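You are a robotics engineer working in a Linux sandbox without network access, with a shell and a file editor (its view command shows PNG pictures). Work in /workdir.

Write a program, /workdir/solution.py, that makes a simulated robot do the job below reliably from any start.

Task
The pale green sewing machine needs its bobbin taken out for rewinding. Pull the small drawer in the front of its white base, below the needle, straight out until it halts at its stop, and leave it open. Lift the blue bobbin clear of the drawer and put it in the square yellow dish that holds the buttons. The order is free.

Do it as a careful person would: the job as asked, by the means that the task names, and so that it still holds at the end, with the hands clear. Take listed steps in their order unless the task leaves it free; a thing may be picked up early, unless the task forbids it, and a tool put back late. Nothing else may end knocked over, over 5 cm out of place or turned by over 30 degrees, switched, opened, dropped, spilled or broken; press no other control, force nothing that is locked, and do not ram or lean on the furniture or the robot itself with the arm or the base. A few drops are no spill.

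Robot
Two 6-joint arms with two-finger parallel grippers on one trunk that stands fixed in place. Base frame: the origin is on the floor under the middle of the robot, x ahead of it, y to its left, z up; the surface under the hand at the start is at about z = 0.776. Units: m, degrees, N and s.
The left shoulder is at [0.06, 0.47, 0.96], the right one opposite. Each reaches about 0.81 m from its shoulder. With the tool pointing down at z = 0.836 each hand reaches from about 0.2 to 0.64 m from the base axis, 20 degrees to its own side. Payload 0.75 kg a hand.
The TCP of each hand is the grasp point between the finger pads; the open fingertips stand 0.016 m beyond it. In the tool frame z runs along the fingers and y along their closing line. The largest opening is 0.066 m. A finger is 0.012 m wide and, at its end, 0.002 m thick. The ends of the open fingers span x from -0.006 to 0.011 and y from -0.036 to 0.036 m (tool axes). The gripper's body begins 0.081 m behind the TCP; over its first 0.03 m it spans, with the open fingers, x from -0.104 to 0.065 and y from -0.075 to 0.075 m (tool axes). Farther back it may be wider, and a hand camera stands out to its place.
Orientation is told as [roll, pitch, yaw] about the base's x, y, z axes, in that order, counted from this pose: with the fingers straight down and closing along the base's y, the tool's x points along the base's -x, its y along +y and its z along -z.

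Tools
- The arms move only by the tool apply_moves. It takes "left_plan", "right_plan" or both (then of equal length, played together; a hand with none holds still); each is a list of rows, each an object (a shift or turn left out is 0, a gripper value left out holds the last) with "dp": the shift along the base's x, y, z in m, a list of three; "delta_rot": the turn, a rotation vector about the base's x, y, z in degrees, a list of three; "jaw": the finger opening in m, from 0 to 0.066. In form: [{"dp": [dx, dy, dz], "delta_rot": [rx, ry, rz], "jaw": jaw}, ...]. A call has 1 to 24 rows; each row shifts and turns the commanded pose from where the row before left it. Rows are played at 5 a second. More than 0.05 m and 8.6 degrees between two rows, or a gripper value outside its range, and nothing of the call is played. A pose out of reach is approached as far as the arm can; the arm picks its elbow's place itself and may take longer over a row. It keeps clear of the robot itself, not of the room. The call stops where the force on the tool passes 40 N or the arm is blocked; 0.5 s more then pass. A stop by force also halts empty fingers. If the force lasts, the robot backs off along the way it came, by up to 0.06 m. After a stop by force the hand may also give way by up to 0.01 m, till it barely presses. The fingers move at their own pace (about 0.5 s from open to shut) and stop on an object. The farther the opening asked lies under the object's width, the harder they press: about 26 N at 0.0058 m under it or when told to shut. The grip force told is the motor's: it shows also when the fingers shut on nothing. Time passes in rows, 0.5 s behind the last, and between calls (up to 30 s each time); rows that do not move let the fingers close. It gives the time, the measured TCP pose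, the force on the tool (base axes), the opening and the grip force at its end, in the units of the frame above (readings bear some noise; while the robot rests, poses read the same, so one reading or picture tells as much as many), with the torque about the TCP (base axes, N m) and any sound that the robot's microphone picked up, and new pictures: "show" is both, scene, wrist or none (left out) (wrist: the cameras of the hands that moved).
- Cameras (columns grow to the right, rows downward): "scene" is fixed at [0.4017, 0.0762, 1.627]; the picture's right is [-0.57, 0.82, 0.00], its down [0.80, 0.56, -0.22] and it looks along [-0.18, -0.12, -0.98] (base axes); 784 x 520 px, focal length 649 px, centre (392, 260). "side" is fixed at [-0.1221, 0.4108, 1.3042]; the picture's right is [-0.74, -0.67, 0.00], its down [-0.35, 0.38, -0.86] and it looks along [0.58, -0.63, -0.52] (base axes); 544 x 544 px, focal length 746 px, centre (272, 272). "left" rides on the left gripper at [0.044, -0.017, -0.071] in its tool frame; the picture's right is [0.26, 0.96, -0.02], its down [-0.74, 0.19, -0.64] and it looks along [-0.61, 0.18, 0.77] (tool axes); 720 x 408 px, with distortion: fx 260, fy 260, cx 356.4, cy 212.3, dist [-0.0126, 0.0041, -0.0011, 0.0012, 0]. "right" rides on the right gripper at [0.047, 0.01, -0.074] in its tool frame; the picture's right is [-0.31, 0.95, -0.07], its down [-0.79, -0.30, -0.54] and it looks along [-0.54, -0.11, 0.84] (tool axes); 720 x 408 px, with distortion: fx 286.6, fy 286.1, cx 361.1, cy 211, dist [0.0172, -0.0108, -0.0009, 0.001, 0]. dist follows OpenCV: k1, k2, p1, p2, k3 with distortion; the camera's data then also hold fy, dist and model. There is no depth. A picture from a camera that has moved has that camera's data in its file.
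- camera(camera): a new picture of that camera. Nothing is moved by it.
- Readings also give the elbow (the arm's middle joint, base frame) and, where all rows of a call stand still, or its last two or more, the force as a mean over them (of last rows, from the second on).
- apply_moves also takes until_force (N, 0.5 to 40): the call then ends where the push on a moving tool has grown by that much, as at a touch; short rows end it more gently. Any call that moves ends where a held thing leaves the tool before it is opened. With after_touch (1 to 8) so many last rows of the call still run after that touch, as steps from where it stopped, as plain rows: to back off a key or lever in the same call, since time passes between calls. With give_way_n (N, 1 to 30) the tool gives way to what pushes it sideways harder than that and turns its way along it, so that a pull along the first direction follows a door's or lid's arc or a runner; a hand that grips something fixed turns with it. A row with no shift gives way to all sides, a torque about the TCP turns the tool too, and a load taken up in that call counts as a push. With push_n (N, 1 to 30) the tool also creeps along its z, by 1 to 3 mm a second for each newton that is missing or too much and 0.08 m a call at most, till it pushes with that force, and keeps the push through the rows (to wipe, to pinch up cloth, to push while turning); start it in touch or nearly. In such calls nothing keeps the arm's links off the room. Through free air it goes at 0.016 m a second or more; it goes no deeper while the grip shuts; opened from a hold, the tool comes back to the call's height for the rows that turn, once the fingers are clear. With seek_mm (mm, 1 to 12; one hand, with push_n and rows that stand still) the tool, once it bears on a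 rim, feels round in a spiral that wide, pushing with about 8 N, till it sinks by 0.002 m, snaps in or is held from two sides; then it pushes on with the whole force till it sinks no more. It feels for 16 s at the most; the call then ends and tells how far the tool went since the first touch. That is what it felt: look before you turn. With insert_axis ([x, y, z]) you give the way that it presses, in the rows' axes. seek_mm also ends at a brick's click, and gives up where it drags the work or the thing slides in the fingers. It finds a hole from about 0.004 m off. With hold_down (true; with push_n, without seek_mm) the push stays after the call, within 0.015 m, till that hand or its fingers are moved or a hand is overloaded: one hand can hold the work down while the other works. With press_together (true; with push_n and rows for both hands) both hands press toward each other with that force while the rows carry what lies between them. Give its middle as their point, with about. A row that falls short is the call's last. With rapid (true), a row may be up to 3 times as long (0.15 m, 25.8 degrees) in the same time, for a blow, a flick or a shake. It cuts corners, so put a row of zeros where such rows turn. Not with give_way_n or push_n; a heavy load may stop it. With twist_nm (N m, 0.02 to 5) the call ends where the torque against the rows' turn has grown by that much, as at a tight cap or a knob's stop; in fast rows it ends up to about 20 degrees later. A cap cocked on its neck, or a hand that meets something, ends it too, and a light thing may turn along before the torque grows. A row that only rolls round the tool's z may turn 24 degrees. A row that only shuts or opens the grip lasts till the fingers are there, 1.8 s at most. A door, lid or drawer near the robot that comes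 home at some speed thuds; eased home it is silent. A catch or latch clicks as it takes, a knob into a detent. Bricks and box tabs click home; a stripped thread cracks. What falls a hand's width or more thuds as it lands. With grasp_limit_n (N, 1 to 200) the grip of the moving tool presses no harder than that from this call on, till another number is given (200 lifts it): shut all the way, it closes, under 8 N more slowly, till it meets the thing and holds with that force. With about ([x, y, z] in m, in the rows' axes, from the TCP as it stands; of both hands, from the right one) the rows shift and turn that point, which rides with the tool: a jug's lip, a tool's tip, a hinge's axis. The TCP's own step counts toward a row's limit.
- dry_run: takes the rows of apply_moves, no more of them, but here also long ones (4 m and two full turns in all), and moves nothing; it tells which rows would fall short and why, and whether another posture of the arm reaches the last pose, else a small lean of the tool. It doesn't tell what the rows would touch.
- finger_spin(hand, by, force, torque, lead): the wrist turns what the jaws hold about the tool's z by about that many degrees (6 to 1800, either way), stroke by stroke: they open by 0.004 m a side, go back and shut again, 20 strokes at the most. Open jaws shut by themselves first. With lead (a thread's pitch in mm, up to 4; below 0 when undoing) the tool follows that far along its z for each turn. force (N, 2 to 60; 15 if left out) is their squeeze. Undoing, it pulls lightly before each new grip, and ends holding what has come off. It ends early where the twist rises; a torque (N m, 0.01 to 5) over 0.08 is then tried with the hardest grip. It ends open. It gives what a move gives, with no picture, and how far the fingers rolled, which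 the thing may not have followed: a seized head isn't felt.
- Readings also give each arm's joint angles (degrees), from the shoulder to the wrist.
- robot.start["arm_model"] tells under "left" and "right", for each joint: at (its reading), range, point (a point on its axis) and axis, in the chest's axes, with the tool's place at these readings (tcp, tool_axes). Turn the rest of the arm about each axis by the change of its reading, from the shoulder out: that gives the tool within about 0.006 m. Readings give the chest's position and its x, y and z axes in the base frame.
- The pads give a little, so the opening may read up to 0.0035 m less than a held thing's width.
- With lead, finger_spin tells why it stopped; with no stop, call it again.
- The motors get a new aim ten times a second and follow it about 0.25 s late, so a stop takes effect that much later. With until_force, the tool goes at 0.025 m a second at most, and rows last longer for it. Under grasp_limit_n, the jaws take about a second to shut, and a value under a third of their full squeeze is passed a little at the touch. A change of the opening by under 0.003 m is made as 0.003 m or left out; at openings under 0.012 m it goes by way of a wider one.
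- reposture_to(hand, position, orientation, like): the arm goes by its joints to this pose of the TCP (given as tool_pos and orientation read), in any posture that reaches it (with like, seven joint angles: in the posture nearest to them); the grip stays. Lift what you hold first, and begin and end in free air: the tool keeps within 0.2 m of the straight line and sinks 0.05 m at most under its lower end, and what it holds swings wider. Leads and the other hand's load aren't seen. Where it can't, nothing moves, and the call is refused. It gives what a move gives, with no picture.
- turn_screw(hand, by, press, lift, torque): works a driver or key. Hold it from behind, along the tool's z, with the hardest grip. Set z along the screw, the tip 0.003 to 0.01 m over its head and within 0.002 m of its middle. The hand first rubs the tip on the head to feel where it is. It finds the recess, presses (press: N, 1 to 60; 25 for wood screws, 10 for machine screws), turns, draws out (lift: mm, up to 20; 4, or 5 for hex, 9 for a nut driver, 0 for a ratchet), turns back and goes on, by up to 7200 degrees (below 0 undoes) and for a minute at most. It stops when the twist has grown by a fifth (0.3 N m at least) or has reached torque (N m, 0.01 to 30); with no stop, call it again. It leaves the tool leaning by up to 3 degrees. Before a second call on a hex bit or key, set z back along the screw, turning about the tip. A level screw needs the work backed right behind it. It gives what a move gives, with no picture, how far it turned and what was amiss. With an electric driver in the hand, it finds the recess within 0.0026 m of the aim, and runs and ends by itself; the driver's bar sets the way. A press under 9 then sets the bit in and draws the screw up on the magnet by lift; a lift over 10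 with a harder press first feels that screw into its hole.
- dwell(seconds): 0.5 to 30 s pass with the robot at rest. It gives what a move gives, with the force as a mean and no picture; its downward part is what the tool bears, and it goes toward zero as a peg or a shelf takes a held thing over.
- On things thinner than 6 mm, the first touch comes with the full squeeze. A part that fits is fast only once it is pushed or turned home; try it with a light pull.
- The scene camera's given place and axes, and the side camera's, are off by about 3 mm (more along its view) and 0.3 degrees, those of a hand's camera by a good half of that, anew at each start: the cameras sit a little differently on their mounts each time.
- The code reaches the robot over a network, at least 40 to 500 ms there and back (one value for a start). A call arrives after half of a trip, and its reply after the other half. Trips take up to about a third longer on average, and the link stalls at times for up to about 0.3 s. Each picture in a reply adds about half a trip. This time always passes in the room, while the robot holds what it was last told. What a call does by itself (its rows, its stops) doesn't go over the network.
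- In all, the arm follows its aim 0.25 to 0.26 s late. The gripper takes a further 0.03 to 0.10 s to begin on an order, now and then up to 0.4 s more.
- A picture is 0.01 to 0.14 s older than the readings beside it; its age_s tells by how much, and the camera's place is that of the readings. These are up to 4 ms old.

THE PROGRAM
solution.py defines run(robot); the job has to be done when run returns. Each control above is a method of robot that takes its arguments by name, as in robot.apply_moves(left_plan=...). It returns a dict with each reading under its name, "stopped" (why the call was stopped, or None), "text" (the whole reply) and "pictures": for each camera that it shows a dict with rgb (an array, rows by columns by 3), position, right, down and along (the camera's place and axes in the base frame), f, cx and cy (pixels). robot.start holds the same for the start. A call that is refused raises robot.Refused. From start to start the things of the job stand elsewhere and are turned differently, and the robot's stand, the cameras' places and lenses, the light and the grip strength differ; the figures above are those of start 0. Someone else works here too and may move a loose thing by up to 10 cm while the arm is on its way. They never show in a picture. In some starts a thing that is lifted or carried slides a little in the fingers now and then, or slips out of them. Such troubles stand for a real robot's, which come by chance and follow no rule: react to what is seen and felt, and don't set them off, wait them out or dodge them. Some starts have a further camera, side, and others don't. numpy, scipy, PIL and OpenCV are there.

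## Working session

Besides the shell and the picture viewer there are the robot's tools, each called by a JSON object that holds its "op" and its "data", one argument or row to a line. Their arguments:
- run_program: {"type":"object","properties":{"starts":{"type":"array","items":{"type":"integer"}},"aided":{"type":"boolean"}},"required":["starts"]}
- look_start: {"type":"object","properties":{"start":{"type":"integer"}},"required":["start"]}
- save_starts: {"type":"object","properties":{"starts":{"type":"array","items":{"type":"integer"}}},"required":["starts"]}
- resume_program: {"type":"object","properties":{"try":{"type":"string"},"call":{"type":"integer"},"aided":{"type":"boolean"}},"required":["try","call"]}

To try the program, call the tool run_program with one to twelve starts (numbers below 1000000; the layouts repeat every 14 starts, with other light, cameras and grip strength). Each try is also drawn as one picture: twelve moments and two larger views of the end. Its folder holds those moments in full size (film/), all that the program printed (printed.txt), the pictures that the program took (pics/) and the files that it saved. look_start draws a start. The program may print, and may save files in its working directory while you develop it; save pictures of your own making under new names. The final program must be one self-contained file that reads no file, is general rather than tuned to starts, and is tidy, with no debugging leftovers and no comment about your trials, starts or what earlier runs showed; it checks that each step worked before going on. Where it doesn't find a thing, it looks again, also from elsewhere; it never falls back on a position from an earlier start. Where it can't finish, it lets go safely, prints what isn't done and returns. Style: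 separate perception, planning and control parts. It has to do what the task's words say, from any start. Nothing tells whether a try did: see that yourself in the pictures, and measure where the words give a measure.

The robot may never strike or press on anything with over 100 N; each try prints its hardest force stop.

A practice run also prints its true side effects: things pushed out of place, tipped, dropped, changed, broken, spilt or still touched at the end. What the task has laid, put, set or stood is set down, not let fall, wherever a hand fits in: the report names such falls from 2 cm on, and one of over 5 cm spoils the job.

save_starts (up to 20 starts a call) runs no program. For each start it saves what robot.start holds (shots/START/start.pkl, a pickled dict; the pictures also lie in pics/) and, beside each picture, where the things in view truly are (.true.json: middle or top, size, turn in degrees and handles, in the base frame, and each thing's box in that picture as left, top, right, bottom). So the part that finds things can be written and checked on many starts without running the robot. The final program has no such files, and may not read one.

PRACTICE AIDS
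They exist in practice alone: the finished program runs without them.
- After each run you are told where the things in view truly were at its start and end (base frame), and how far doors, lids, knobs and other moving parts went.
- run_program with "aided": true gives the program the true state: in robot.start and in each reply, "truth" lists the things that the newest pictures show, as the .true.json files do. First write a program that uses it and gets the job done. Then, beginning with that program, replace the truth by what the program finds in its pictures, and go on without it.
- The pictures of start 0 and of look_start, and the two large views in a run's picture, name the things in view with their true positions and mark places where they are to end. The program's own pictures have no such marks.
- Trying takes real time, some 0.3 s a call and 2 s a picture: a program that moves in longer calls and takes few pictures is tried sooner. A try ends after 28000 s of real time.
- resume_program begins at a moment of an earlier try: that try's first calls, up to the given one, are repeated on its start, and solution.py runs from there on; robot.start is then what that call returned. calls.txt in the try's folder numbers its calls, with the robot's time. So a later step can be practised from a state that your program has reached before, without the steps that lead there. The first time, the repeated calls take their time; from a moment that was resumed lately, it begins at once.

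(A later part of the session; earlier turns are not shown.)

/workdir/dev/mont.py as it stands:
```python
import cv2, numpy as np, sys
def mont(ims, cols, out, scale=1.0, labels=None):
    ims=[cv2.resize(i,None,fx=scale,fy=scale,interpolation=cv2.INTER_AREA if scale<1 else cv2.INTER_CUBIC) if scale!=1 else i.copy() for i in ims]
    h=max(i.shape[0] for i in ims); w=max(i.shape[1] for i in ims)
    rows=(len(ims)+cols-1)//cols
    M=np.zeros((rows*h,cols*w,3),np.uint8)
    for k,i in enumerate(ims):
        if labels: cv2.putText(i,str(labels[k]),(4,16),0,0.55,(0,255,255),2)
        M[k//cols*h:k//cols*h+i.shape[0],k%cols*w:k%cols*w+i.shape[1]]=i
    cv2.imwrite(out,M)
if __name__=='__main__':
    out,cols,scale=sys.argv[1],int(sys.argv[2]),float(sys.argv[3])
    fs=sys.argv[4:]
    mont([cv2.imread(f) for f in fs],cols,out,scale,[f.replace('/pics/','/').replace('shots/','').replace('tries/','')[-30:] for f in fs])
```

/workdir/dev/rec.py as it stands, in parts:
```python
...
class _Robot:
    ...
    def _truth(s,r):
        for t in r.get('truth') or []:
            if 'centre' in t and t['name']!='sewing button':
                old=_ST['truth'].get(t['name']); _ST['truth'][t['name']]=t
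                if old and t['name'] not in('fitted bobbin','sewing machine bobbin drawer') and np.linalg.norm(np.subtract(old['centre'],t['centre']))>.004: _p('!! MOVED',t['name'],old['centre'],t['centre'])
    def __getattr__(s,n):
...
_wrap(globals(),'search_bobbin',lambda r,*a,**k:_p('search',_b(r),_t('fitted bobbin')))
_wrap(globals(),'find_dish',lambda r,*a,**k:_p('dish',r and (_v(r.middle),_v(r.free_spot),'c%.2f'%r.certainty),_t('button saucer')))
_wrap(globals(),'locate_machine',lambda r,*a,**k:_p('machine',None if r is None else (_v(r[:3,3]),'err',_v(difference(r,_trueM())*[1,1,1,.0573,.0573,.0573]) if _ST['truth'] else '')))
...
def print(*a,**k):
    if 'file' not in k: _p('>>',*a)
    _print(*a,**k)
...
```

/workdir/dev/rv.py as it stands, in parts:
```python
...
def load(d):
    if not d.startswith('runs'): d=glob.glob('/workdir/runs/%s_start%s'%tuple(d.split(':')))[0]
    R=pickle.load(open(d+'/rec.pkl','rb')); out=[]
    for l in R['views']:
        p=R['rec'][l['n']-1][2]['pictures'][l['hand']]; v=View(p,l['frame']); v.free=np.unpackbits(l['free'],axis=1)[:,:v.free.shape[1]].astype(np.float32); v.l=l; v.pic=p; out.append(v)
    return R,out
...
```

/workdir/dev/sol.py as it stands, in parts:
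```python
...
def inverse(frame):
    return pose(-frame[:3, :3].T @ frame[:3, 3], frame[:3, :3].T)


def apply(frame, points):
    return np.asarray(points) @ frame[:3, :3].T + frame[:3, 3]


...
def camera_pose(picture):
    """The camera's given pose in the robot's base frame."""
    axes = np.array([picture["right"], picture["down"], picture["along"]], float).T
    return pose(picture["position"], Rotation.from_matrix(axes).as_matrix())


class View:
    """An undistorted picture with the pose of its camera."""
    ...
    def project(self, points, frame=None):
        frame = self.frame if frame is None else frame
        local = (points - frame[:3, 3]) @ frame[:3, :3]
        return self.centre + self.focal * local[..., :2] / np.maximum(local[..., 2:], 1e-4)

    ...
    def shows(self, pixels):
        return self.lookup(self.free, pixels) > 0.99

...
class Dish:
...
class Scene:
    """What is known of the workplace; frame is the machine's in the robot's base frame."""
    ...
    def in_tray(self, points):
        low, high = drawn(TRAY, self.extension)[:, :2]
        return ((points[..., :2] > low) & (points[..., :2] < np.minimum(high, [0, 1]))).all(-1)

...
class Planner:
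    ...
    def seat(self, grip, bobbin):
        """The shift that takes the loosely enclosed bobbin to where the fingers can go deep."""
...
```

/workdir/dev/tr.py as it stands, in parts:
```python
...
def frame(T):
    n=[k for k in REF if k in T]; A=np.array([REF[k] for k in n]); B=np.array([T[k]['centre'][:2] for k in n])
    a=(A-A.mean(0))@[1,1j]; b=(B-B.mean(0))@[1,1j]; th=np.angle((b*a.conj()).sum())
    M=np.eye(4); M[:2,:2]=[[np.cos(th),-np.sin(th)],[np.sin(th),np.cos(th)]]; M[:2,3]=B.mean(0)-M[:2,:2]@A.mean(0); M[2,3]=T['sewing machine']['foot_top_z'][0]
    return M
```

```bash
cd /workdir; for s in 4; do echo == $s; grep -v 'TEXT' runs/010_start$s/log.txt | awk '{print} /Setback/{c++; if(c==3) exit}' | cut -c1-150 | tail -n +12; done
```

```text
== 4
  8   go l (-82.0 7.8 111.4) h-0 p-0 r-15 miss (-0.7 -0.3 -0.7) jaw 66.0 
  9 picture TRUE (17.2 4.7 21.0) tilt 0
  9 bearings True q 1.00 ext 0.0 TRUE 0.0 jump (3.9 -5.0 5.3) (-2.3 0.8 2.3)
  9 handle_grip L h-0 p30 r0 jaw 62.0 merit 0.0
 10   go l (-58.0 1.3 91.7) h2 p14 r-6 miss (-0.9 -0.0 -0.9) jaw 61.9 
 11   go l (-37.1 0.0 67.4) h-0 p30 r0 miss (0.2 -0.6 1.0) jaw 61.9 
 12 picture TRUE (17.2 4.7 21.0) tilt 0
 12 bearings True q 0.93 ext 0.0 TRUE 0.0 jump (-0.7 -3.5 -0.5) (-0.5 0.2 -0.6)
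 13   go l (-25.1 0.0 40.4) h-0 p30 r0 miss (0.8 -0.2 0.2) jaw 61.9 
 14 picture TRUE (17.2 4.7 21.0) tilt 0
 14 bearings True q 0.84 ext 0.0 TRUE 0.0 jump (0.3 0.3 0.1) (-0.0 0.0 0.1)
 15   go l (-17.1 0.0 22.4) h-0 p30 r0 miss (-0.7 0.6 0.5) jaw 61.9 
 16   jaw 0.0 -> 44.2 32.9 (-17.5 -0.8 22.5)
 17   go l (-68.5 -0.8 22.5) h0 p30 r-0 miss (2.2 -0.1 0.5) jaw 44.2 contact
 18   urge (-2.0 0.0 0.0) -> (-68.5 -1.0 22.9) (9.5 -19.6 -4.9)
 19   urge (-2.0 0.0 0.0) -> (-70.2 -1.1 22.8) (11.2 -19.8 -4.3)
 20   urge (-2.0 0.0 0.0) -> (-72.3 -0.8 22.9) (10.3 -19.8 -5.0)
 21   urge (-2.0 0.0 0.0) -> (-72.5 -0.7 23.0) (14.5 -24.8 -7.2)
 22   urge (-2.0 0.0 0.0) -> (-72.6 -0.4 23.0) (17.3 -29.5 -8.3)
 24   jaw 56.8 -> 57.2 0.0 (-72.5 -0.6 23.0)
 25   go l (-78.5 -0.6 48.0) h0 p30 r-0 miss (0.6 0.4 -2.0) jaw 57.2 contact
 26   go l (-77.9 -0.3 77.4) h1 p30 r0 miss (-0.5 -1.0 -2.2) jaw 57.2 contact
 28   go l (-94.7 13.8 79.6) h15 p-10 r-30 miss (-0.8 0.4 -0.5) jaw 66.0 
 29   go l (-54.7 13.8 79.6) h15 p-10 r-30 miss (-1.0 1.9 -1.1) jaw 66.0 
 30 picture TRUE (-38.1 4.9 21.0) tilt 0
 30 bearings True q 0.98 ext 55.0 TRUE 55.0 jump (2.6 3.3 -1.6) (0.9 -0.4 1.1)
 30 bobbin (-37.8 4.8 21.0) up c0.70 TRUE (-38.1 4.9 21.0) tilt 0
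 30 bobbin_grip L h180 p-10 r0 jaw 26.5 merit -5.0
 30 bobbin_grip R h-180 p-0 r-10 jaw 27.2 merit -6.4
 30 bobbin_grip L h180 p-10 r0 jaw 26.5 merit -5.0
 31   go l (-93.1 18.9 76.9) h15 p-9 r-29 miss (-0.4 -0.4 -0.2) jaw 26.0 
 34   go l (-37.8 4.8 72.0) h180 p-10 r0 miss (1.4 -0.5 -1.6) jaw 26.0 
 35 picture TRUE (-38.1 4.9 21.0) tilt 0
 35 bearings True q 0.88 ext 55.2 TRUE 55.0 jump (0.2 -2.6 -0.1) (-0.7 -0.2 -1.1)
 35 bobbin (-36.9 4.9 21.0) up c0.93 TRUE (-38.1 4.9 21.0) tilt 0
 36   go l (-36.9 4.9 51.0) h180 p-10 r0 miss (-0.5 0.1 -2.3) jaw 26.0 
 37   go l (-36.9 4.9 51.0) h180 p-10 r0 miss (-0.4 1.2 -4.0) jaw 26.0 
 38   go l (-36.9 4.9 51.0) h180 p-10 r0 miss (2.1 -2.4 0.8) jaw 26.0 
 39   go l (-36.9 4.9 51.0) h180 p-10 r0 miss (-1.7 2.0 -1.1) jaw 26.0 
 40 picture TRUE (-38.1 4.9 21.0) tilt 0
 40 bearings True q 0.89 ext 55.2 TRUE 55.0 jump (0.4 0.2 0.1) (0.0 0.1 0.2)
 40 bobbin (-36.9 4.9 21.0) up c0.79 TRUE (-38.1 4.9 21.0) tilt 0
 41   go l (-36.9 4.9 39.0) h180 p-10 r0 miss (1.0 0.8 -1.6) jaw 26.0 
 42   go l (-36.9 4.9 39.0) h180 p-10 r0 miss (-0.8 -0.0 -3.5) jaw 26.0 
 43   go l (-36.9 4.9 39.0) h180 p-10 r0 miss (1.9 -1.5 0.7) jaw 26.0 
 44   go l (-36.9 4.9 39.0) h180 p-10 r0 miss (0.8 0.4 1.2) jaw 26.0 
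 45 picture TRUE (-38.1 4.9 21.0) tilt 0
 45 bearings True q 0.83 ext 55.2 TRUE 55.0 jump (0.0 -0.1 0.0) (-0.1 0.1 0.0)
 45 bobbin (-37.0 4.8 21.0) up c0.62 TRUE (-38.1 4.9 21.0) tilt 0
 46   go l (-37.0 4.8 38.0) h180 p-10 r0 miss (0.9 0.8 -1.0) jaw 26.0 
 47   go l (-37.0 4.8 38.0) h180 p-10 r0 miss (0.8 -0.9 -0.9) jaw 26.0 
 48   go l (-37.0 4.8 38.0) h180 p-10 r0 miss (-0.3 1.9 -1.4) jaw 26.0 
 49   go l (-37.0 4.8 38.0) h180 p-10 r0 miss (0.7 -1.4 1.4) jaw 26.0 
 50   go l (-37.0 4.8 27.0) h180 p-10 r0 miss (-0.1 1.4 -0.1) jaw 26.0 contact
 51 picture TRUE (-38.1 4.9 21.0) tilt 0
 52   jaw 21.7 -> 22.1 0.5 (-37.0 6.2 26.7)
 53   go l (-37.0 4.8 24.3) h180 p-10 r0 miss (0.6 -0.3 2.3) jaw 22.1 contact
 54   jaw 0.0 -> 18.7 32.5 (-36.5 4.6 26.0)
 55   go l (-36.5 4.6 61.0) h180 p-10 r0 miss (-1.2 0.1 -1.3) jaw 18.7 contact
 56   go l (-37.7 4.6 129.7) h-180 p-10 r0 miss (-0.3 1.1 -1.3) jaw 18.7 
 60   go l (-101.4 -119.0 122.2) h110 p-21 r4 miss (1.8 -1.1 0.7) jaw 18.5 
 61   go l (-101.4 -119.0 52.2) h110 p-21 r4 miss (0.5 -0.1 0.3) jaw 18.5 
 62 picture TRUE (-102.4 -119.5 46.0) tilt 12
 62 dish None TRUE (-102.4 -119.5 11.0) tilt 0
 64 dish None TRUE (-102.4 -119.5 11.0) tilt 0
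 64 dish None TRUE (-102.4 -119.5 11.0) tilt 0
 64 >> Setback: the dish was not found
 66   jaw 24.5 -> 24.4 0.0 (-101.2 -118.7 51.9)
 67   go l (-101.2 -118.7 77.9) h110 p-21 r5 miss (0.9 -0.1 -1.1) jaw 24.4 contact
 69   go l (-61.4 -49.8 79.3) h98 p-38 r9 miss (-0.0 0.2 -0.2) jaw 65.8 
 70   go l (-21.5 18.4 86.1) h105 p-50 r0 miss (0.6 0.0 2.4) jaw 65.8 
 71 picture TRUE (-104.8 -144.9 10.0) tilt 180
 71 bearings True q 0.80 ext 55.3 TRUE 55.0 jump (2.1 4.1 -3.0) (0.9 0.2 1.3)
 71 bobbin (-48.0 -17.9 21.0) up c0.45 TRUE (-104.8 -144.9 10.0) tilt 180
 71 bobbin_grip L h120 p-20 r0 jaw 25.2 merit -11.6
 71 bobbin_grip R h135 p5 r-5 jaw 25.2 merit -9.1
 72   urge (-137.5 0.0 133.0) -> (-148.1 7.2 227.3) (10.1 -12.7 -0.7)
 74   go r (-117.6 -281.3 184.3) h5 p-0 r9 miss (0.4 0.6 2.1) jaw 66.0 
 75   go r (-125.6 -15.4 118.2) h-0 p-10 r15 miss (-0.6 -0.7 -1.4) jaw 66.0 
 76 picture TRUE (-104.8 -144.9 10.0) tilt 180
 76 bearings True q 1.00 ext 55.2 TRUE 55.0 jump (5.2 -5.3 3.3) (-1.2 2.2 -2.0)
 76 bobbin_grip R h135 p5 r-5 jaw 25.2 merit -8.8
 77   go r (-84.5 -19.6 95.4) h68 p7 r10 miss (0.4 -1.9 -1.1) jaw 25.7 
 78   go r (-48.0 -17.9 70.5) h135 p5 r-5 miss (1.1 0.8 -2.1) jaw 25.7 
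 79 picture TRUE (-104.8 -144.9 10.0) tilt 180
 79 bearings True q 0.84 ext 55.0 TRUE 55.0 jump (1.6 1.0 1.1) (0.3 -0.2 -0.7)
 79 bobbin (-48.0 -23.7 21.0) up c0.36 TRUE (-104.8 -144.9 10.0) tilt 180
 80   go r (-48.0 -23.7 49.5) h135 p5 r-5 miss (-0.5 1.6 2.1) jaw 25.5 
 81   go r (-48.0 -23.7 49.5) h135 p5 r-5 miss (-0.4 1.5 2.0) jaw 25.5 
 82   go r (-48.0 -23.7 49.5) h135 p5 r-5 miss (0.9 1.4 1.9) jaw 25.7 
 83   go r (-48.0 -23.7 49.5) h135 p5 r-5 miss (0.8 1.4 2.1) jaw 25.5 
 84 picture TRUE (-104.8 -144.9 10.0) tilt 180
 84 bearings True q 0.89 ext 54.1 TRUE 53.6 jump (-0.5 0.0 0.3) (-0.2 -0.1 -0.1)
 84 bobbin None TRUE (-104.8 -144.9 10.0) tilt 180
 85   go r (-48.0 -23.7 37.5) h135 p5 r-5 miss (-0.3 -1.9 -3.5) jaw 25.7 
 86   go r (-48.0 -23.7 37.5) h135 p5 r-5 miss (-0.7 0.4 -1.1) jaw 25.7 
 87   go r (-48.0 -23.7 37.5) h135 p5 r-5 miss (0.2 -1.5 -2.8) jaw 25.7 
 88   go r (-48.0 -23.7 37.5) h135 p5 r-5 miss (1.1 1.5 1.4) jaw 25.7 
 89 picture TRUE (-104.8 -144.9 10.0) tilt 180
 89 bearings True q 0.90 ext 53.6 TRUE 52.5 jump (-0.4 -0.6 0.6) (-0.0 -0.2 -0.0)
 89 bobbin None TRUE (-104.8 -144.9 10.0) tilt 180
 90   go r (-48.0 -23.7 36.5) h135 p5 r-5 miss (-0.1 -0.6 -2.0) jaw 25.7 
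 91   go r (-48.0 -23.7 36.5) h135 p5 r-5 miss (-0.9 -0.2 -2.6) jaw 25.7 
 92   go r (-48.0 -23.7 36.5) h135 p5 r-5 miss (-0.7 -1.1 -3.7) jaw 25.7 
 93   go r (-48.0 -23.7 36.5) h135 p5 r-5 miss (0.4 0.8 0.5) jaw 25.7 
 94   go r (-48.0 -23.7 25.5) h135 p5 r-5 miss (0.5 0.2 -0.8) jaw 25.7 contact
 95 picture TRUE (-104.8 -144.9 10.0) tilt 180
 96   jaw 21.7 -> 21.6 0.1 (-47.8 -24.0 23.2)
 97   go r (-48.7 -24.4 23.6) h135 p5 r-5 miss (-1.1 0.8 -2.0) jaw 21.6 contact
 98   jaw 0.0 -> 16.4 33.0 (-50.8 -23.9 21.7)
 99 !! MOVED sewing machine needle bar [0.541, -0.003, 0.898] [0.535, -0.005, 0.899]
 99 !! MOVED sewing machine presser foot [0.566, 0.037, 0.898] [0.559, 0.036, 0.899]
 99 !! MOVED sewing machine [0.534, -0.127, 0.923] [0.53, -0.129, 0.924]
 99   go r (-50.8 -23.9 56.7) h134 p5 r-5 miss (-10.3 -6.7 -32.5) jaw 13.8 contact
 99 >> Setback: no clear way was found
101   jaw 24.0 -> 23.7 0.1 (-60.6 -30.9 23.1)
102   go r (-60.6 -30.9 76.3) h134 p5 r-1 miss (-0.7 0.5 -3.0) jaw 23.7 contact
104   go r (-40.8 -28.5 77.5) h140 p-8 r-9 miss (-1.1 -1.1 -2.6) jaw 65.8 
105   go r (-20.6 -26.1 84.4) h150 p-20 r-15 miss (-0.8 0.2 -1.0) jaw 65.8 
106 picture TRUE (-104.8 -144.9 10.0) tilt 180
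106 bearings True q 0.85 ext 54.8 TRUE 55.0 jump (10.0 7.1 -0.7) (1.6 -0.7 -1.9)
106 bobbin (-47.6 -22.6 21.0) up c0.49 TRUE (-104.8 -144.9 10.0) tilt 180
106 bobbin_grip L h112 p-15 r0 jaw 26.4 merit -10.4
106 bobbin_grip R h-60 p-5 r5 jaw 26.5 merit -6.5
106 bobbin_grip R h-60 p-5 r5 jaw 26.5 merit -6.5
107   go r (-51.4 -18.8 82.7) h148 p-19 r-17 miss (0.1 0.3 0.4) jaw 26.8 
110   go r (-87.6 -22.6 70.5) h-60 p-5 r5 miss (0.1 -0.8 0.4) jaw 26.8 
111   go r (-47.6 -22.6 70.5) h-60 p-5 r5 miss (-0.4 -0.5 -2.2) jaw 26.8 
112 picture TRUE (-104.8 -144.9 10.0) tilt 180
112 bearings True q 1.00 ext 55.1 TRUE 55.0 jump (-4.0 -4.7 -0.4) (-1.1 0.2 0.8)
112 bobbin (-51.2 -20.0 21.0) up c0.48 TRUE (-104.8 -144.9 10.0) tilt 180
113   go r (-51.2 -20.0 49.5) h-60 p-5 r5 miss (-1.5 -0.4 -1.1) jaw 26.8 
114   go r (-51.2 -20.0 49.5) h-60 p-5 r5 miss (0.8 0.1 -0.9) jaw 26.8 
115   go r (-51.2 -20.0 49.5) h-60 p-5 r5 miss (0.4 0.7 0.5) jaw 26.8 
116 picture TRUE (-104.8 -144.9 10.0) tilt 180
116 bearings True q 0.97 ext 55.4 TRUE 54.9 jump (-0.2 0.3 0.2) (-0.1 -0.1 -0.0)
116 bobbin None TRUE (-104.8 -144.9 10.0) tilt 180
117   go r (-51.2 -20.0 37.5) h-60 p-5 r5 miss (-0.4 0.8 -0.7) jaw 26.8 
118   go r (-51.2 -20.0 37.5) h-60 p-5 r5 miss (-1.9 -1.4 -1.1) jaw 26.8 
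119   go r (-51.2 -20.0 37.5) h-60 p-5 r5 miss (0.3 1.0 0.4) jaw 26.8 
120   go r (-51.2 -20.0 37.5) h-60 p-5 r5 miss (0.5 1.2 0.3) jaw 26.8 
121 picture TRUE (-104.8 -144.9 10.0) tilt 180
121 bearings True q 0.95 ext 55.5 TRUE 54.8 jump (-0.3 0.1 0.3) (-0.2 -0.1 -0.1)
121 bobbin None TRUE (-104.8 -144.9 10.0) tilt 180
122   go r (-51.2 -20.0 36.5) h-60 p-5 r5 miss (-2.3 -1.1 -2.6) jaw 26.8 
123   go r (-51.2 -20.0 36.5) h-60 p-5 r5 miss (-0.4 -0.8 -0.2) jaw 26.8 
124   go r (-51.2 -20.0 36.5) h-60 p-5 r5 miss (-0.6 -0.2 0.2) jaw 26.8 
125   go r (-51.2 -20.0 25.5) h-60 p-5 r5 miss (3.6 0.4 7.3) jaw 27.0 contact
126 picture TRUE (-104.8 -144.9 10.0) tilt 180
127   jaw 21.7 -> 22.4 1.1 (-46.2 -20.6 32.7)
128   go r (-58.1 -24.0 24.2) h-60 p-5 r5 miss (3.7 1.6 8.2) jaw 21.8 contact
129   jaw 0.0 -> 8.8 32.9 (-53.7 -23.8 32.5)
129 >> Setback: the fingers missed the bobbin
```

```bash
cd /workdir; python3 dev/rv.py 1 010:7,41,43,48,52; grep -v 'TEXT' runs/010_start7/log.txt | sed -n '/Setback/,$p' | head -45 | cut -c1-140
```

```text
 55 >> Setback: the fingers missed the bobbin
 57   jaw 24.0 -> 24.1 0.1 (-18.9 -20.4 32.4)
 58   go r (-18.9 -20.4 77.6) h23 p36 r0 miss (1.4 0.2 0.6) jaw 24.1 contact
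 60   go r (-77.5 -8.5 76.4) h-6 p19 r23 miss (1.2 1.4 1.9) jaw 65.9 
 61   go r (-56.9 3.7 79.2) h-45 p-10 r30 miss (2.5 0.7 0.1) jaw 65.9 
 62 picture TRUE (-1.5 -12.7 21.0) tilt 0
 62 bearings True q 1.00 ext 53.8 TRUE 53.6 jump (-1.6 -2.1 -1.0) (-0.2 0.3 0.1)
 62 bobbin (-11.7 -21.2 21.0) up c0.41 TRUE (-1.5 -12.7 21.0) tilt 0
 62 bobbin_grip L h-0 p40 r0 jaw 28.1 merit -12.1
 62 bobbin_grip R h180 p-35 r-10 jaw 29.0 merit -11.7
 62 bobbin_grip R h180 p-35 r-10 jaw 29.0 merit -11.7
 63   go r (-96.0 2.3 78.3) h-45 p-10 r30 miss (-0.5 0.9 1.4) jaw 28.9 
 66   go r (-11.7 -21.2 70.5) h180 p-35 r-10 miss (-0.7 1.2 -0.7) jaw 28.9 
 67 picture TRUE (-1.5 -12.7 21.0) tilt 0
 67 bearings True q 0.77 ext 53.7 TRUE 53.6 jump (2.3 2.0 1.9) (0.6 -0.6 0.1)
 67 bobbin (-9.1 -22.0 21.0) up c0.49 TRUE (-1.5 -12.7 21.0) tilt 0
 68   go r (-9.1 -22.0 49.5) h180 p-35 r-10 miss (-1.5 -0.7 -1.9) jaw 28.9 
 69   go r (-9.1 -22.0 49.5) h180 p-35 r-10 miss (-1.3 -0.9 -1.7) jaw 28.9 
 70   go r (-9.1 -22.0 49.5) h180 p-35 r-10 miss (-0.1 -0.5 -0.1) jaw 28.9 
 71 picture TRUE (-1.5 -12.7 21.0) tilt 0
 71 bearings True q 0.89 ext 53.5 TRUE 53.6 jump (0.4 -0.4 -0.4) (0.1 -0.1 -0.1)
 71 bobbin (-1.3 -14.7 21.0) up c0.60 TRUE (-1.5 -12.7 21.0) tilt 0
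 72   go r (-1.3 -14.7 37.5) h180 p-35 r-10 miss (-4.0 2.7 -0.7) jaw 28.9 
 73   go r (-1.3 -14.7 37.5) h180 p-35 r-10 miss (-3.4 3.1 0.8) jaw 28.9 
 74   go r (-1.3 -14.7 37.5) h180 p-35 r-10 miss (-3.2 3.2 0.7) jaw 28.9 
 75   go r (-1.3 -14.7 37.5) h180 p-35 r-10 miss (-3.2 3.2 0.7) jaw 28.9 
 76 picture TRUE (-1.5 -12.7 21.0) tilt 0
 76 bearings True q 0.75 ext 53.5 TRUE 53.6 jump (-0.5 0.6 0.2) (-0.1 -0.1 0.1)
 76 bobbin (-1.2 -14.9 21.0) up c0.48 TRUE (-1.5 -12.7 21.0) tilt 0
 77   go r (-1.2 -14.9 36.5) h180 p-35 r-10 miss (-3.7 3.9 1.8) jaw 28.9 
 78   go r (-1.2 -14.9 36.5) h180 p-35 r-10 miss (-4.8 3.3 -2.2) jaw 28.9 
 79   go r (-1.2 -14.9 36.5) h180 p-35 r-10 miss (-4.8 3.1 -2.2) jaw 28.5 
 80   go r (-1.2 -14.9 36.5) h180 p-35 r-10 miss (-4.7 3.0 -2.1) jaw 28.1 
 81   go r (-1.2 -14.9 25.5) h180 p-35 r-10 miss (-1.0 7.8 6.2) jaw 28.9 contact
 82 picture TRUE (-1.3 -9.7 21.0) tilt 0
 83   jaw 21.7 -> 21.8 0.0 (-0.9 -8.4 29.5)
 84   go r (-1.2 -14.9 25.5) h180 p-35 r-10 miss (-1.1 3.1 4.9) jaw 20.4 contact
 85   jaw 0.0 -> 18.5 32.9 (-2.8 -12.8 30.3)
 86 !! STOPPED stopped in row 10 (right hand): the force on the tool passed its limit at 40 N (the readings are from after the stop); the co
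 86 >> Setback: stopped in row 10 (right hand): the force on the tool passed its limit at 40 N (the readings are from after the stop); the c
 88   jaw 24.5 -> 24.8 1.3 (-5.3 -12.3 39.2)
 89   go r (-5.3 -12.3 79.5) h-180 p-34 r-10 miss (11.0 -0.5 20.2) jaw 24.4 contact
 91   go r (-13.3 -19.3 86.9) h179 p-38 r-12 miss (0.6 -0.8 -0.5) jaw 65.5 
 92   go r (-30.8 -24.2 83.1) h180 p-40 r-15 miss (0.2 0.3 0.7) jaw 65.5 
 93 picture TRUE (-4.6 -13.5 21.0) tilt 0
```

View /workdir/dev/a.png

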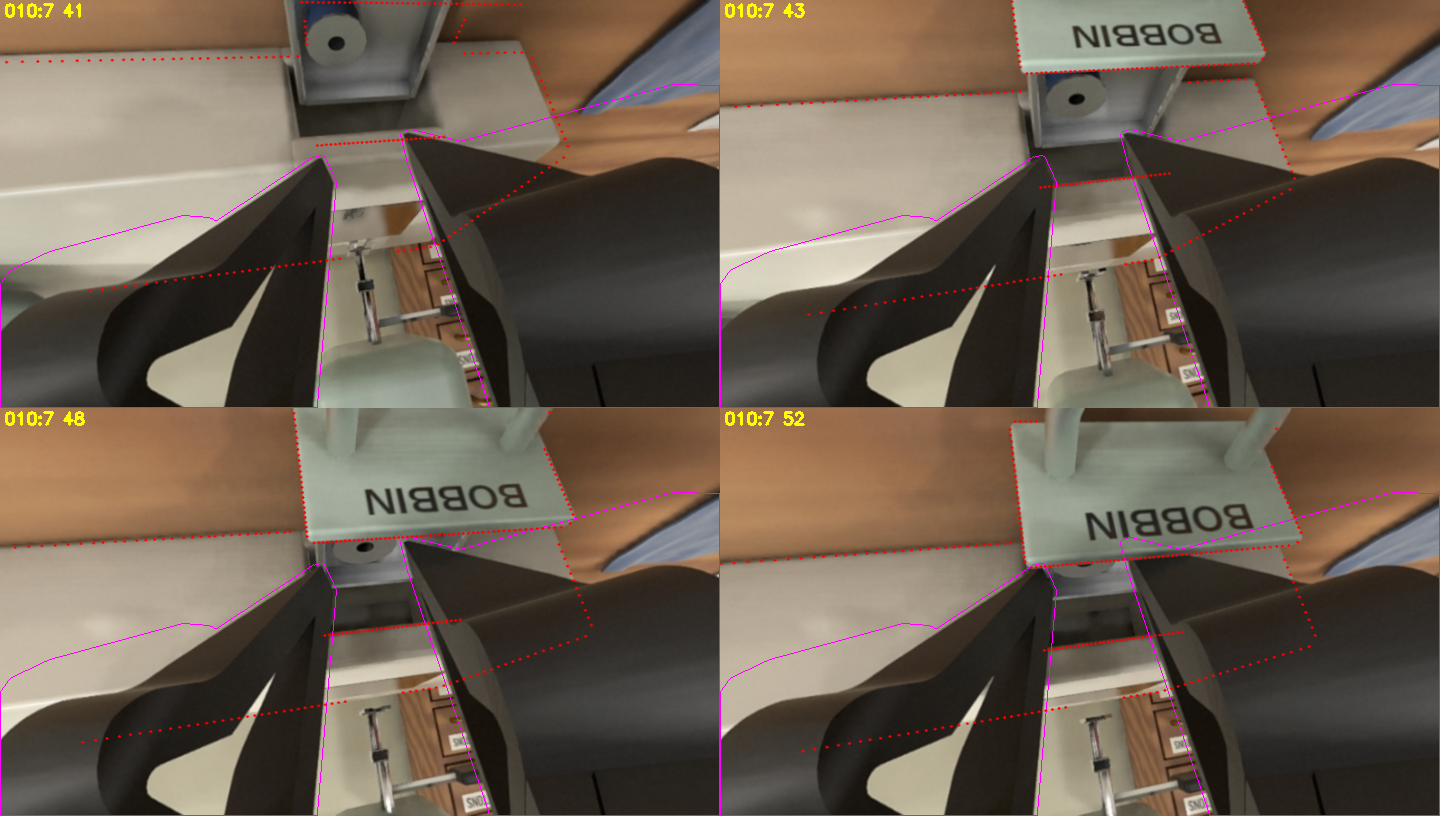

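```bash
cd /workdir; ls runs/010_start5; grep -v 'TEXT' runs/010_start5/log.txt | grep -B8 -A3 -m1 'Setback' | cut -c1-260; grep -m2 TEXT runs/010_start5/log.txt | cut -c1-600; grep 'picture TRUE' runs/010_start5/log.txt | awk '{print $4,$5,$6,$8}' | uniq; for s in 0 3 4 8 11 12 1 6 9 10; do echo $s $(grep 'picture TRUE' runs/010_start$s/log.txt | awk '{print $4,$5,$6,$8}' | uniq | tail -3); done; grep -h MOVED runs/010*/log.txt | grep -v 'sewing machine'
```

```text
calls.txt
film
film.png
log.txt
pics
printed.txt
rec.pkl
solution.py
 41 bearings True q 0.96 ext 55.4 TRUE 55.0 jump (-0.3 0.2 0.0) (0.1 0.0 0.1)
 41 bobbin None TRUE (-29.7 13.4 21.0) tilt 0
 42   go l (-30.9 13.2 28.3) h7 p35 r0 miss (1.1 -0.7 3.6) jaw 27.1 contact
 43 picture TRUE (-29.7 13.4 21.0) tilt 0
 44   jaw 21.7 -> 22.2 0.1 (-29.4 13.0 31.9)
 45   go l (-31.9 20.2 28.3) h7 p35 r0 miss (0.1 -4.6 4.2) jaw 22.6 contact
 46   jaw 0.0 -> 18.1 33.1 (-32.4 13.7 33.6)
 47 !! STOPPED stopped in row 11 (left hand): the held thing left the tool; the commanded pose is now the measured one
 47 >> Setback: stopped in row 11 (left hand): the held thing left the tool; the commanded pose is now the measured one
 49   jaw 24.0 -> 24.0 0.0 (-32.0 13.6 67.8)
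 50   go l (-32.0 13.6 77.7) h7 p35 r-1 miss (2.0 -4.0 10.4) jaw 24.0 contact
 52   go l (-78.9 -2.5 83.4) h26 p14 r-10 miss (-1.1 0.8 -0.4) jaw 65.9 
 47 !! TEXT ['stopped in row 11 (left hand): the held thing left the tool; the commanded pose is now the measured one']
(25.4 14.1 21.0) 0
(-29.7 13.4 21.0) 0
(-36.7 1.7 21.0) 180
(-89.3 -262.7 46.0) 167
(-117.3 -217.0 12.0) 168
0 (-29.0 11.7 20.0) 0 (-84.0 -179.3 45.0) 12 (-84.0 -206.3 14.0) 90
3 (-18.6 9.2 21.0) 0 (-66.5 -98.7 47.0) 1 (-66.5 -98.7 10.0) 0
4 (-38.1 4.9 21.0) 0 (-102.4 -119.5 46.0) 12 (-104.8 -144.9 10.0) 180
8 (-15.6 8.0 21.0) 0 (-64.1 -215.2 50.0) 12 (-75.4 -175.3 14.0) 90
11 (-35.7 5.9 21.0) 0 (-103.3 -159.7 44.0) 12 (-86.4 -164.1 10.0) 180
12 (-80.9 -148.7 45.0) 0 (-109.5 -120.3 44.0) 0 (-112.6 -163.2 12.0) 165
1 (-107.6 -309.2 45.0) 3 (-70.9 -312.9 45.0) 3 (-96.0 -313.9 10.0) 0
6 (-24.0 10.9 21.0) 0 (-99.7 -217.8 51.0) 2 (-103.7 -218.8 10.0) 0
9 (-35.3 -1.3 20.0) 0 (-104.1 -184.1 46.0) 11 (-102.2 -185.2 9.0) 0
10 (-22.6 -8.2 21.0) 0 (-98.1 -236.0 48.0) 2 (-100.1 -235.0 10.0) 0
```

```bash
cd /workdir; for s in 0 1 3 4 6 8 9 10 11 12; do echo -n "010:$s,$(grep -B1 ' dish ' runs/010_start$s/log.txt | grep picture | head -1 | awk '{print $1}') "; done > /tmp/args; cat /tmp/args; python3 dev/rv.py 0.6 $(cat /tmp/args) 010:0,50,51
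```

```text
010:0,49 010:1,59 010:3,51 010:4,62 010:6,59 010:8,51 010:9,46 010:10,54 010:11,55 010:12,55 
```

View /workdir/dev/a.png

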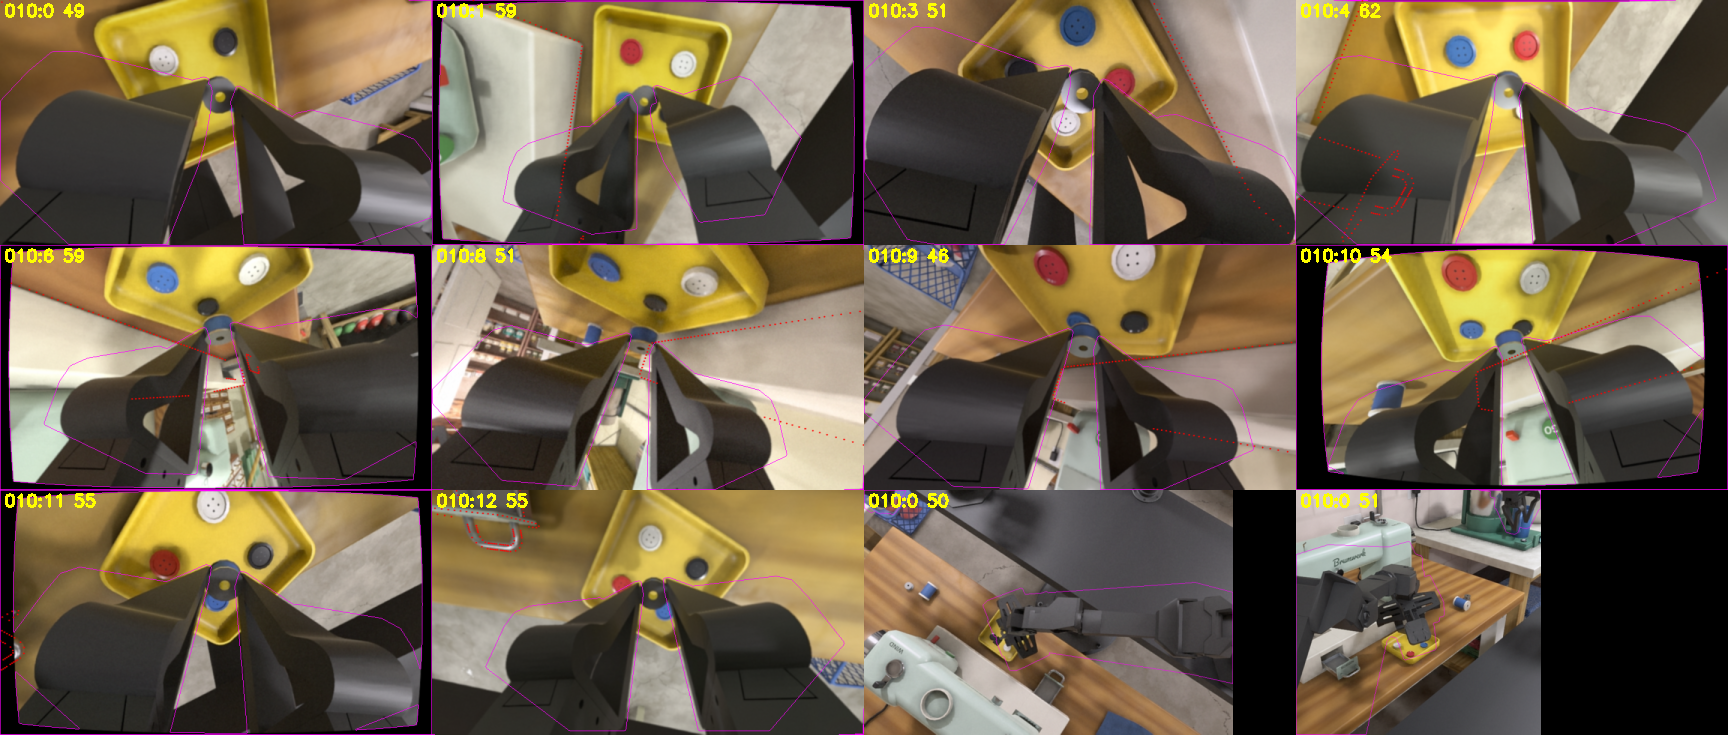

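```bash
cd /workdir; for s in 1 3 5 6 8 9 10 11 12; do echo == $s; grep -v TEXT runs/010_start$s/log.txt | awk '/bobbin \(/{f=1} f{print} /jaw 0.0/{if(f) exit}' > /tmp/x; grep bobbin_grip /tmp/x | head -2 | cut -c17-; grep -c '  go' /tmp/x; tail -7 /tmp/x | grep -v picture | tail -5 | cut -c5-110; done
```

```text
== 1
L h-30 p45 r-5 jaw 25.2 merit -49.4
R h150 p-20 r0 jaw 28.4 merit -5.1
16
  go r (-19.7 -10.2 38.5) h150 p-20 r0 miss (0.4 0.5 0.3) jaw 28.0 
  go r (-19.7 -10.2 27.5) h150 p-20 r0 miss (0.9 1.0 2.4) jaw 28.0 contact
  jaw 21.7 -> 22.1 0.1 (-18.7 -10.0 28.7)
  go r (-18.2 -7.6 23.4) h150 p-20 r0 miss (-0.7 0.5 0.9) jaw 22.1 contact
  jaw 0.0 -> 19.6 26.7 (-19.3 -5.5 24.5)
== 3
L h-157 p-15 r0 jaw 28.0 merit -5.3
R None jaw 27.2 merit -inf
9
  go l (-18.0 9.4 38.3) h-157 p-15 r0 miss (-0.1 0.9 0.3) jaw 28.1 
  go l (-18.0 9.4 27.3) h-157 p-15 r0 miss (1.6 -0.7 2.1) jaw 28.1 contact
  jaw 21.7 -> 22.0 0.0 (-16.6 8.0 28.5)
  go l (-17.2 7.6 23.2) h-157 p-15 r0 miss (1.4 0.0 0.5) jaw 22.0 contact
  jaw 0.0 -> 18.5 32.6 (-15.3 7.6 23.4)
== 5
L h7 p35 r0 jaw 26.8 merit -16.0
R h15 p30 r5 jaw 27.3 merit -14.5
7
bobbin None TRUE (-29.7 13.4 21.0) tilt 0
  go l (-30.9 13.2 28.3) h7 p35 r0 miss (1.1 -0.7 3.6) jaw 27.1 contact
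  jaw 21.7 -> 22.2 0.1 (-29.4 13.0 31.9)
  go l (-31.9 20.2 28.3) h7 p35 r0 miss (0.1 -4.6 4.2) jaw 22.6 contact
  jaw 0.0 -> 18.1 33.1 (-32.4 13.7 33.6)
== 6
L h-15 p40 r0 jaw 26.1 merit -21.2
R h37 p35 r5 jaw 25.9 merit -10.5
12
  go r (-24.7 10.2 38.1) h37 p35 r5 miss (0.3 0.5 1.2) jaw 25.9 
  go r (-24.7 10.2 27.1) h37 p35 r5 miss (1.5 0.2 3.5) jaw 25.9 contact
  jaw 21.7 -> 22.1 0.8 (-23.0 9.9 29.3)
  go r (-19.8 3.8 26.4) h37 p35 r5 miss (0.2 -0.3 -0.4) jaw 22.1 contact
  jaw 0.0 -> 18.9 33.1 (-19.8 3.3 25.8)
== 8
L h22 p35 r0 jaw 26.6 merit -5.0
R h30 p35 r0 jaw 26.3 merit -8.2
6
bobbin (-16.7 6.8 21.0) up c0.86 TRUE (-15.6 8.0 21.0) tilt 0
  go l (-16.7 6.8 28.3) h22 p35 r0 miss (-0.6 0.2 -0.3) jaw 27.2 contact
  jaw 21.7 -> 22.0 0.0 (-17.6 6.3 26.5)
  go l (-16.7 6.8 25.5) h22 p35 r0 miss (0.4 0.2 0.4) jaw 22.0 contact
  jaw 0.0 -> 19.2 32.8 (-15.7 5.9 26.0)
== 9
L h-0 p20 r0 jaw 28.1 merit -3.4
R h8 p25 r10 jaw 27.4 merit -10.4
7
  go l (-35.5 -1.4 38.7) h-0 p20 r0 miss (0.6 0.1 -0.6) jaw 28.0 
  go l (-35.5 -1.4 27.7) h-0 p20 r0 miss (-0.0 0.5 0.3) jaw 28.0 contact
  jaw 21.7 -> 22.0 0.1 (-36.4 -1.0 26.8)
  go l (-35.5 -1.4 25.0) h-0 p20 r0 miss (-0.0 -0.2 0.1) jaw 22.0 contact
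  jaw 0.0 -> 18.6 29.0 (-35.0 -3.1 25.2)
== 10
L h-0 p45 r0 jaw 27.4 merit -16.6
R h30 p30 r0 jaw 27.6 merit -6.4
7
  go r (-23.4 -8.8 39.2) h30 p30 r0 miss (-0.2 -0.4 -1.4) jaw 28.1 
  go r (-23.4 -8.8 28.2) h30 p30 r0 miss (-0.1 0.4 2.3) jaw 27.8 contact
  jaw 21.7 -> 21.8 0.0 (-23.8 -8.8 29.2)
  go r (-22.9 -9.6 28.2) h30 p30 r0 miss (-1.0 0.9 0.8) jaw 21.8 contact
  jaw 0.0 -> 19.6 32.8 (-24.1 -8.6 28.9)
== 11
L h180 p-5 r0 jaw 27.2 merit -2.7
R h15 p25 r15 jaw 26.1 merit -16.2
11
bobbin (-33.9 5.5 21.0) up c0.42 TRUE (-35.7 5.9 21.0) tilt 0
  go l (-33.9 5.5 26.7) h180 p-5 r0 miss (-0.3 -1.1 0.7) jaw 26.9 contact
  jaw 21.7 -> 22.1 0.0 (-34.2 5.0 25.6)
  go l (-33.9 5.5 22.6) h180 p-5 r0 miss (-1.6 0.5 -0.5) jaw 22.1 contact
  jaw 0.0 -> 18.8 23.9 (-34.9 6.5 22.1)
== 12
L h-23 p40 r-10 jaw 28.9 merit -14.2
R h-165 p-15 r0 jaw 31.4 merit -0.2
10
  go r (-17.9 0.4 38.3) h-165 p-15 r0 miss (0.3 -0.4 -0.6) jaw 31.0 
  go r (-17.9 0.4 27.3) h-165 p-15 r0 miss (0.6 1.8 2.0) jaw 31.0 contact
  jaw 21.7 -> 22.1 0.0 (-17.5 1.6 26.9)
  go r (-17.9 0.4 23.2) h-165 p-15 r0 miss (1.3 0.5 1.2) jaw 22.1 contact
  jaw 0.0 -> 18.6 32.8 (-16.8 1.1 24.3)
```

```bash
cd /workdir
cat > dev/mk_set.py <<'E'
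"""collects hand views with truth from runs -> dev/set.pkl (list of dicts)"""
import sys,pickle,glob; sys.path.insert(0,'/workdir/dev')
from rv import *
out=[]
for d in sorted(glob.glob('/workdir/runs/0*_start*/rec.pkl')):
    d=d[9:-8]
    try: R,V=load(d)
    except Exception as e: print(d,e); continue
    if R['M'] is None: continue
    M=R['M']; last=None
    for v in V:
        T=v.l['truth']
        if 'fitted bobbin' not in T or 'button saucer' not in T: continue
        key=np.r_[v.eye*1000,np.array(T['fitted bobbin']['centre'])*1000]
        if v.l['hand'][0] in 'lr' and any(o['run']==d and np.abs(o['key']-key).max()<9 for o in out): continue
        f=v.frame
        if v.l['hand'][0] not in 'lr': f=inverse(M)@camera_pose(v.pic)
        out.append(dict(run=d,n=v.l['n'],key=key,hand=v.l['hand'],pic=v.pic,frame=f,free=np.packbits(v.free>.99,axis=1),T=T,M=M,e=v.l['e'],jaw=v.l.get('jaw'),dish=v.l['dish'],exp=v.l['exp'],mount=v.l.get('mount')))
pickle.dump(out,open('/workdir/dev/set.pkl','wb')); print(len(out))
E
cat > dev/ds.py <<'E'
import sys,pickle; sys.path.insert(0,'/workdir/dev')
from sol import *
from mont import mont
def items(hands='lr'):
    for o in pickle.load(open('/workdir/dev/set.pkl','rb')):
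        if o['hand'][0] not in hands: continue
        v=View(o['pic'],o['frame']); v.free=np.unpackbits(o['free'],axis=1)[:,:v.free.shape[1]].astype(np.float32)
        T=o['T']; iM=inverse(o['M']); d=T['button saucer']
        o['bob']=apply(iM,T['fitted bobbin']['centre']); o['tilt']=T['fitted bobbin'].get('tilt'); o['dishc']=apply(iM,d['centre'])*[1,1,0]
        o['ext']=T['sewing machine bobbin drawer']['now']; o['name']='%s:%s %d'%(o['run'][5:8],o['run'].split('start')[1],o['n'])
        o['scene']=Scene(o['M'],o['ext'],o['dish'] and Dish(*o['dish']))
        yield v,o
def patch(v,p,half=0.022,size=110):
    c=v.project(p[None])[0]; r=half*v.focal[0]/np.linalg.norm(v.eye-p); s=2*r/size
    return cv2.warpAffine(v.rgb[...,::-1],np.array([[s,0,c[0]-r],[0,s,c[1]-r]]),(size,size),flags=cv2.WARP_INVERSE_MAP|cv2.INTER_CUBIC).clip(0,255).astype(np.uint8)
E
python3 dev/mk_set.py; cat > /tmp/a.py <<'E'
from ds import *
ims=[];lab=[]
for v,o in items():
    p=o['bob']
    if o['scene'].in_tray(p) or o['ext']<.04: continue
    if v.shows(v.project(p[None]))[0] and (p-v.eye)@v.frame[:3,2]>0: ims.append(patch(v,p,size=140)); lab.append(o['name'][1:])
print(len(ims)); mont(ims[:72],12,'/workdir/dev/a.png',1,lab)
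print(o['T']['fitted bobbin'],o['T']['button saucer'])
E
PYTHONPATH=dev python3 /tmp/a.py
```

```text
231Traceback (most recent call last):
  File "/tmp/a.py", line 1, in <module>
    from ds import *
  File "/workdir/dev/ds.py", line 2, in <module>
    from sol import *
  File "/workdir/dev/sol.py", line 11, in <module>
    import cv2
ModuleNotFoundError: No module named 'cv2'
```

View /workdir/dev/a.png

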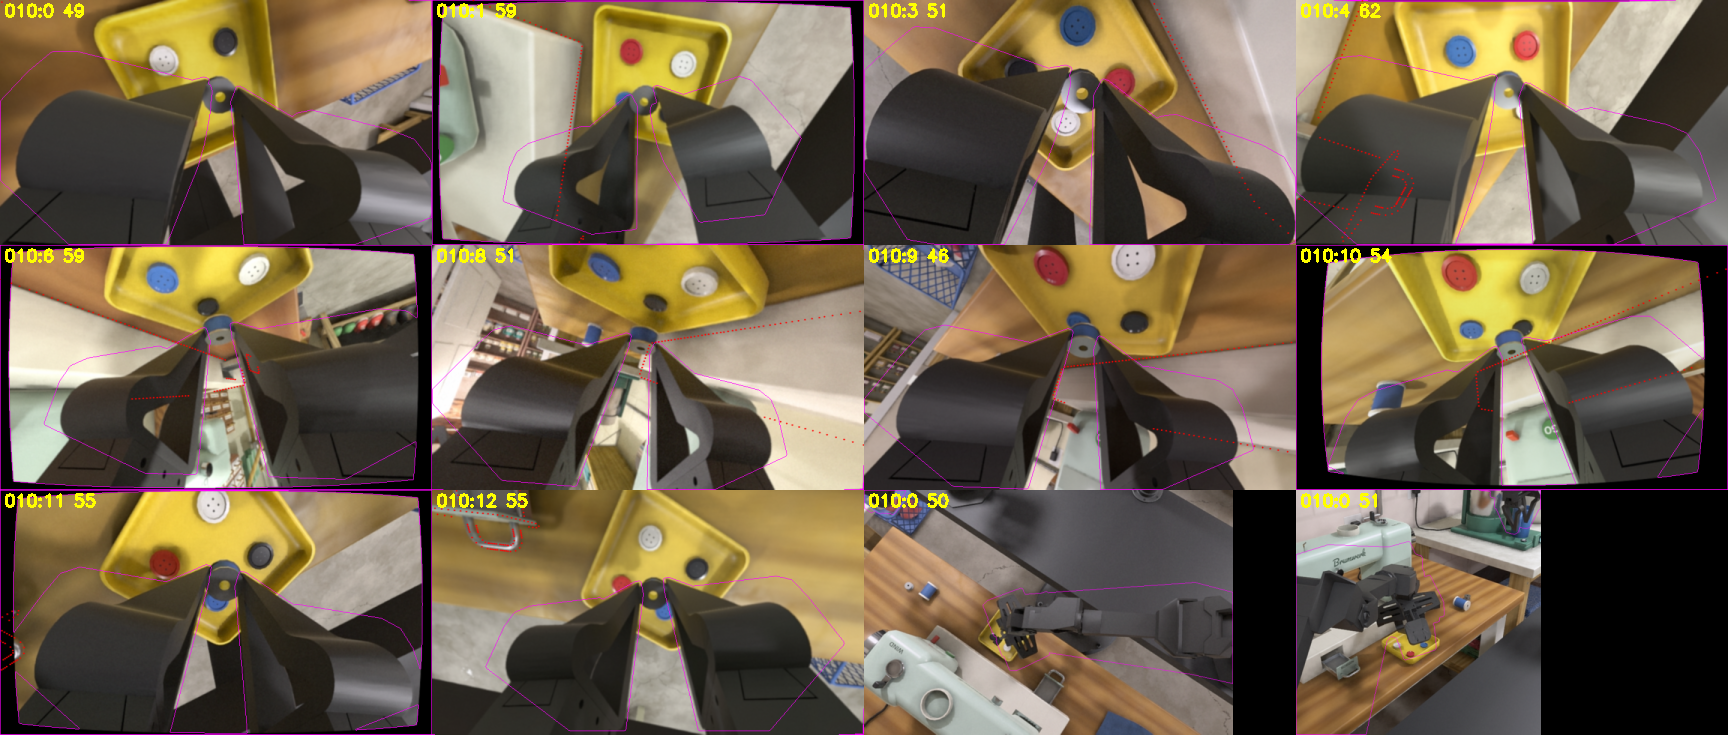

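```bash
cd /workdir; cp /tmp/a.py dev/tmp.py; python3 dev/tmp.py
```

```text
33
{'name': 'fitted bobbin', 'centre': [0.38, -0.114, 0.782], 'size': [0.019, 0.019, 0.012], 'yaw': -135.0, 'tilt': 0, 'foot_top_z': [0.776, 0.788]} {'name': 'button saucer', 'centre': [0.38, -0.115, 0.782], 'size': [0.117, 0.117, 0.019], 'yaw': -105.0, 'tilt': 0, 'foot_top_z': [0.773, 0.791]}
```

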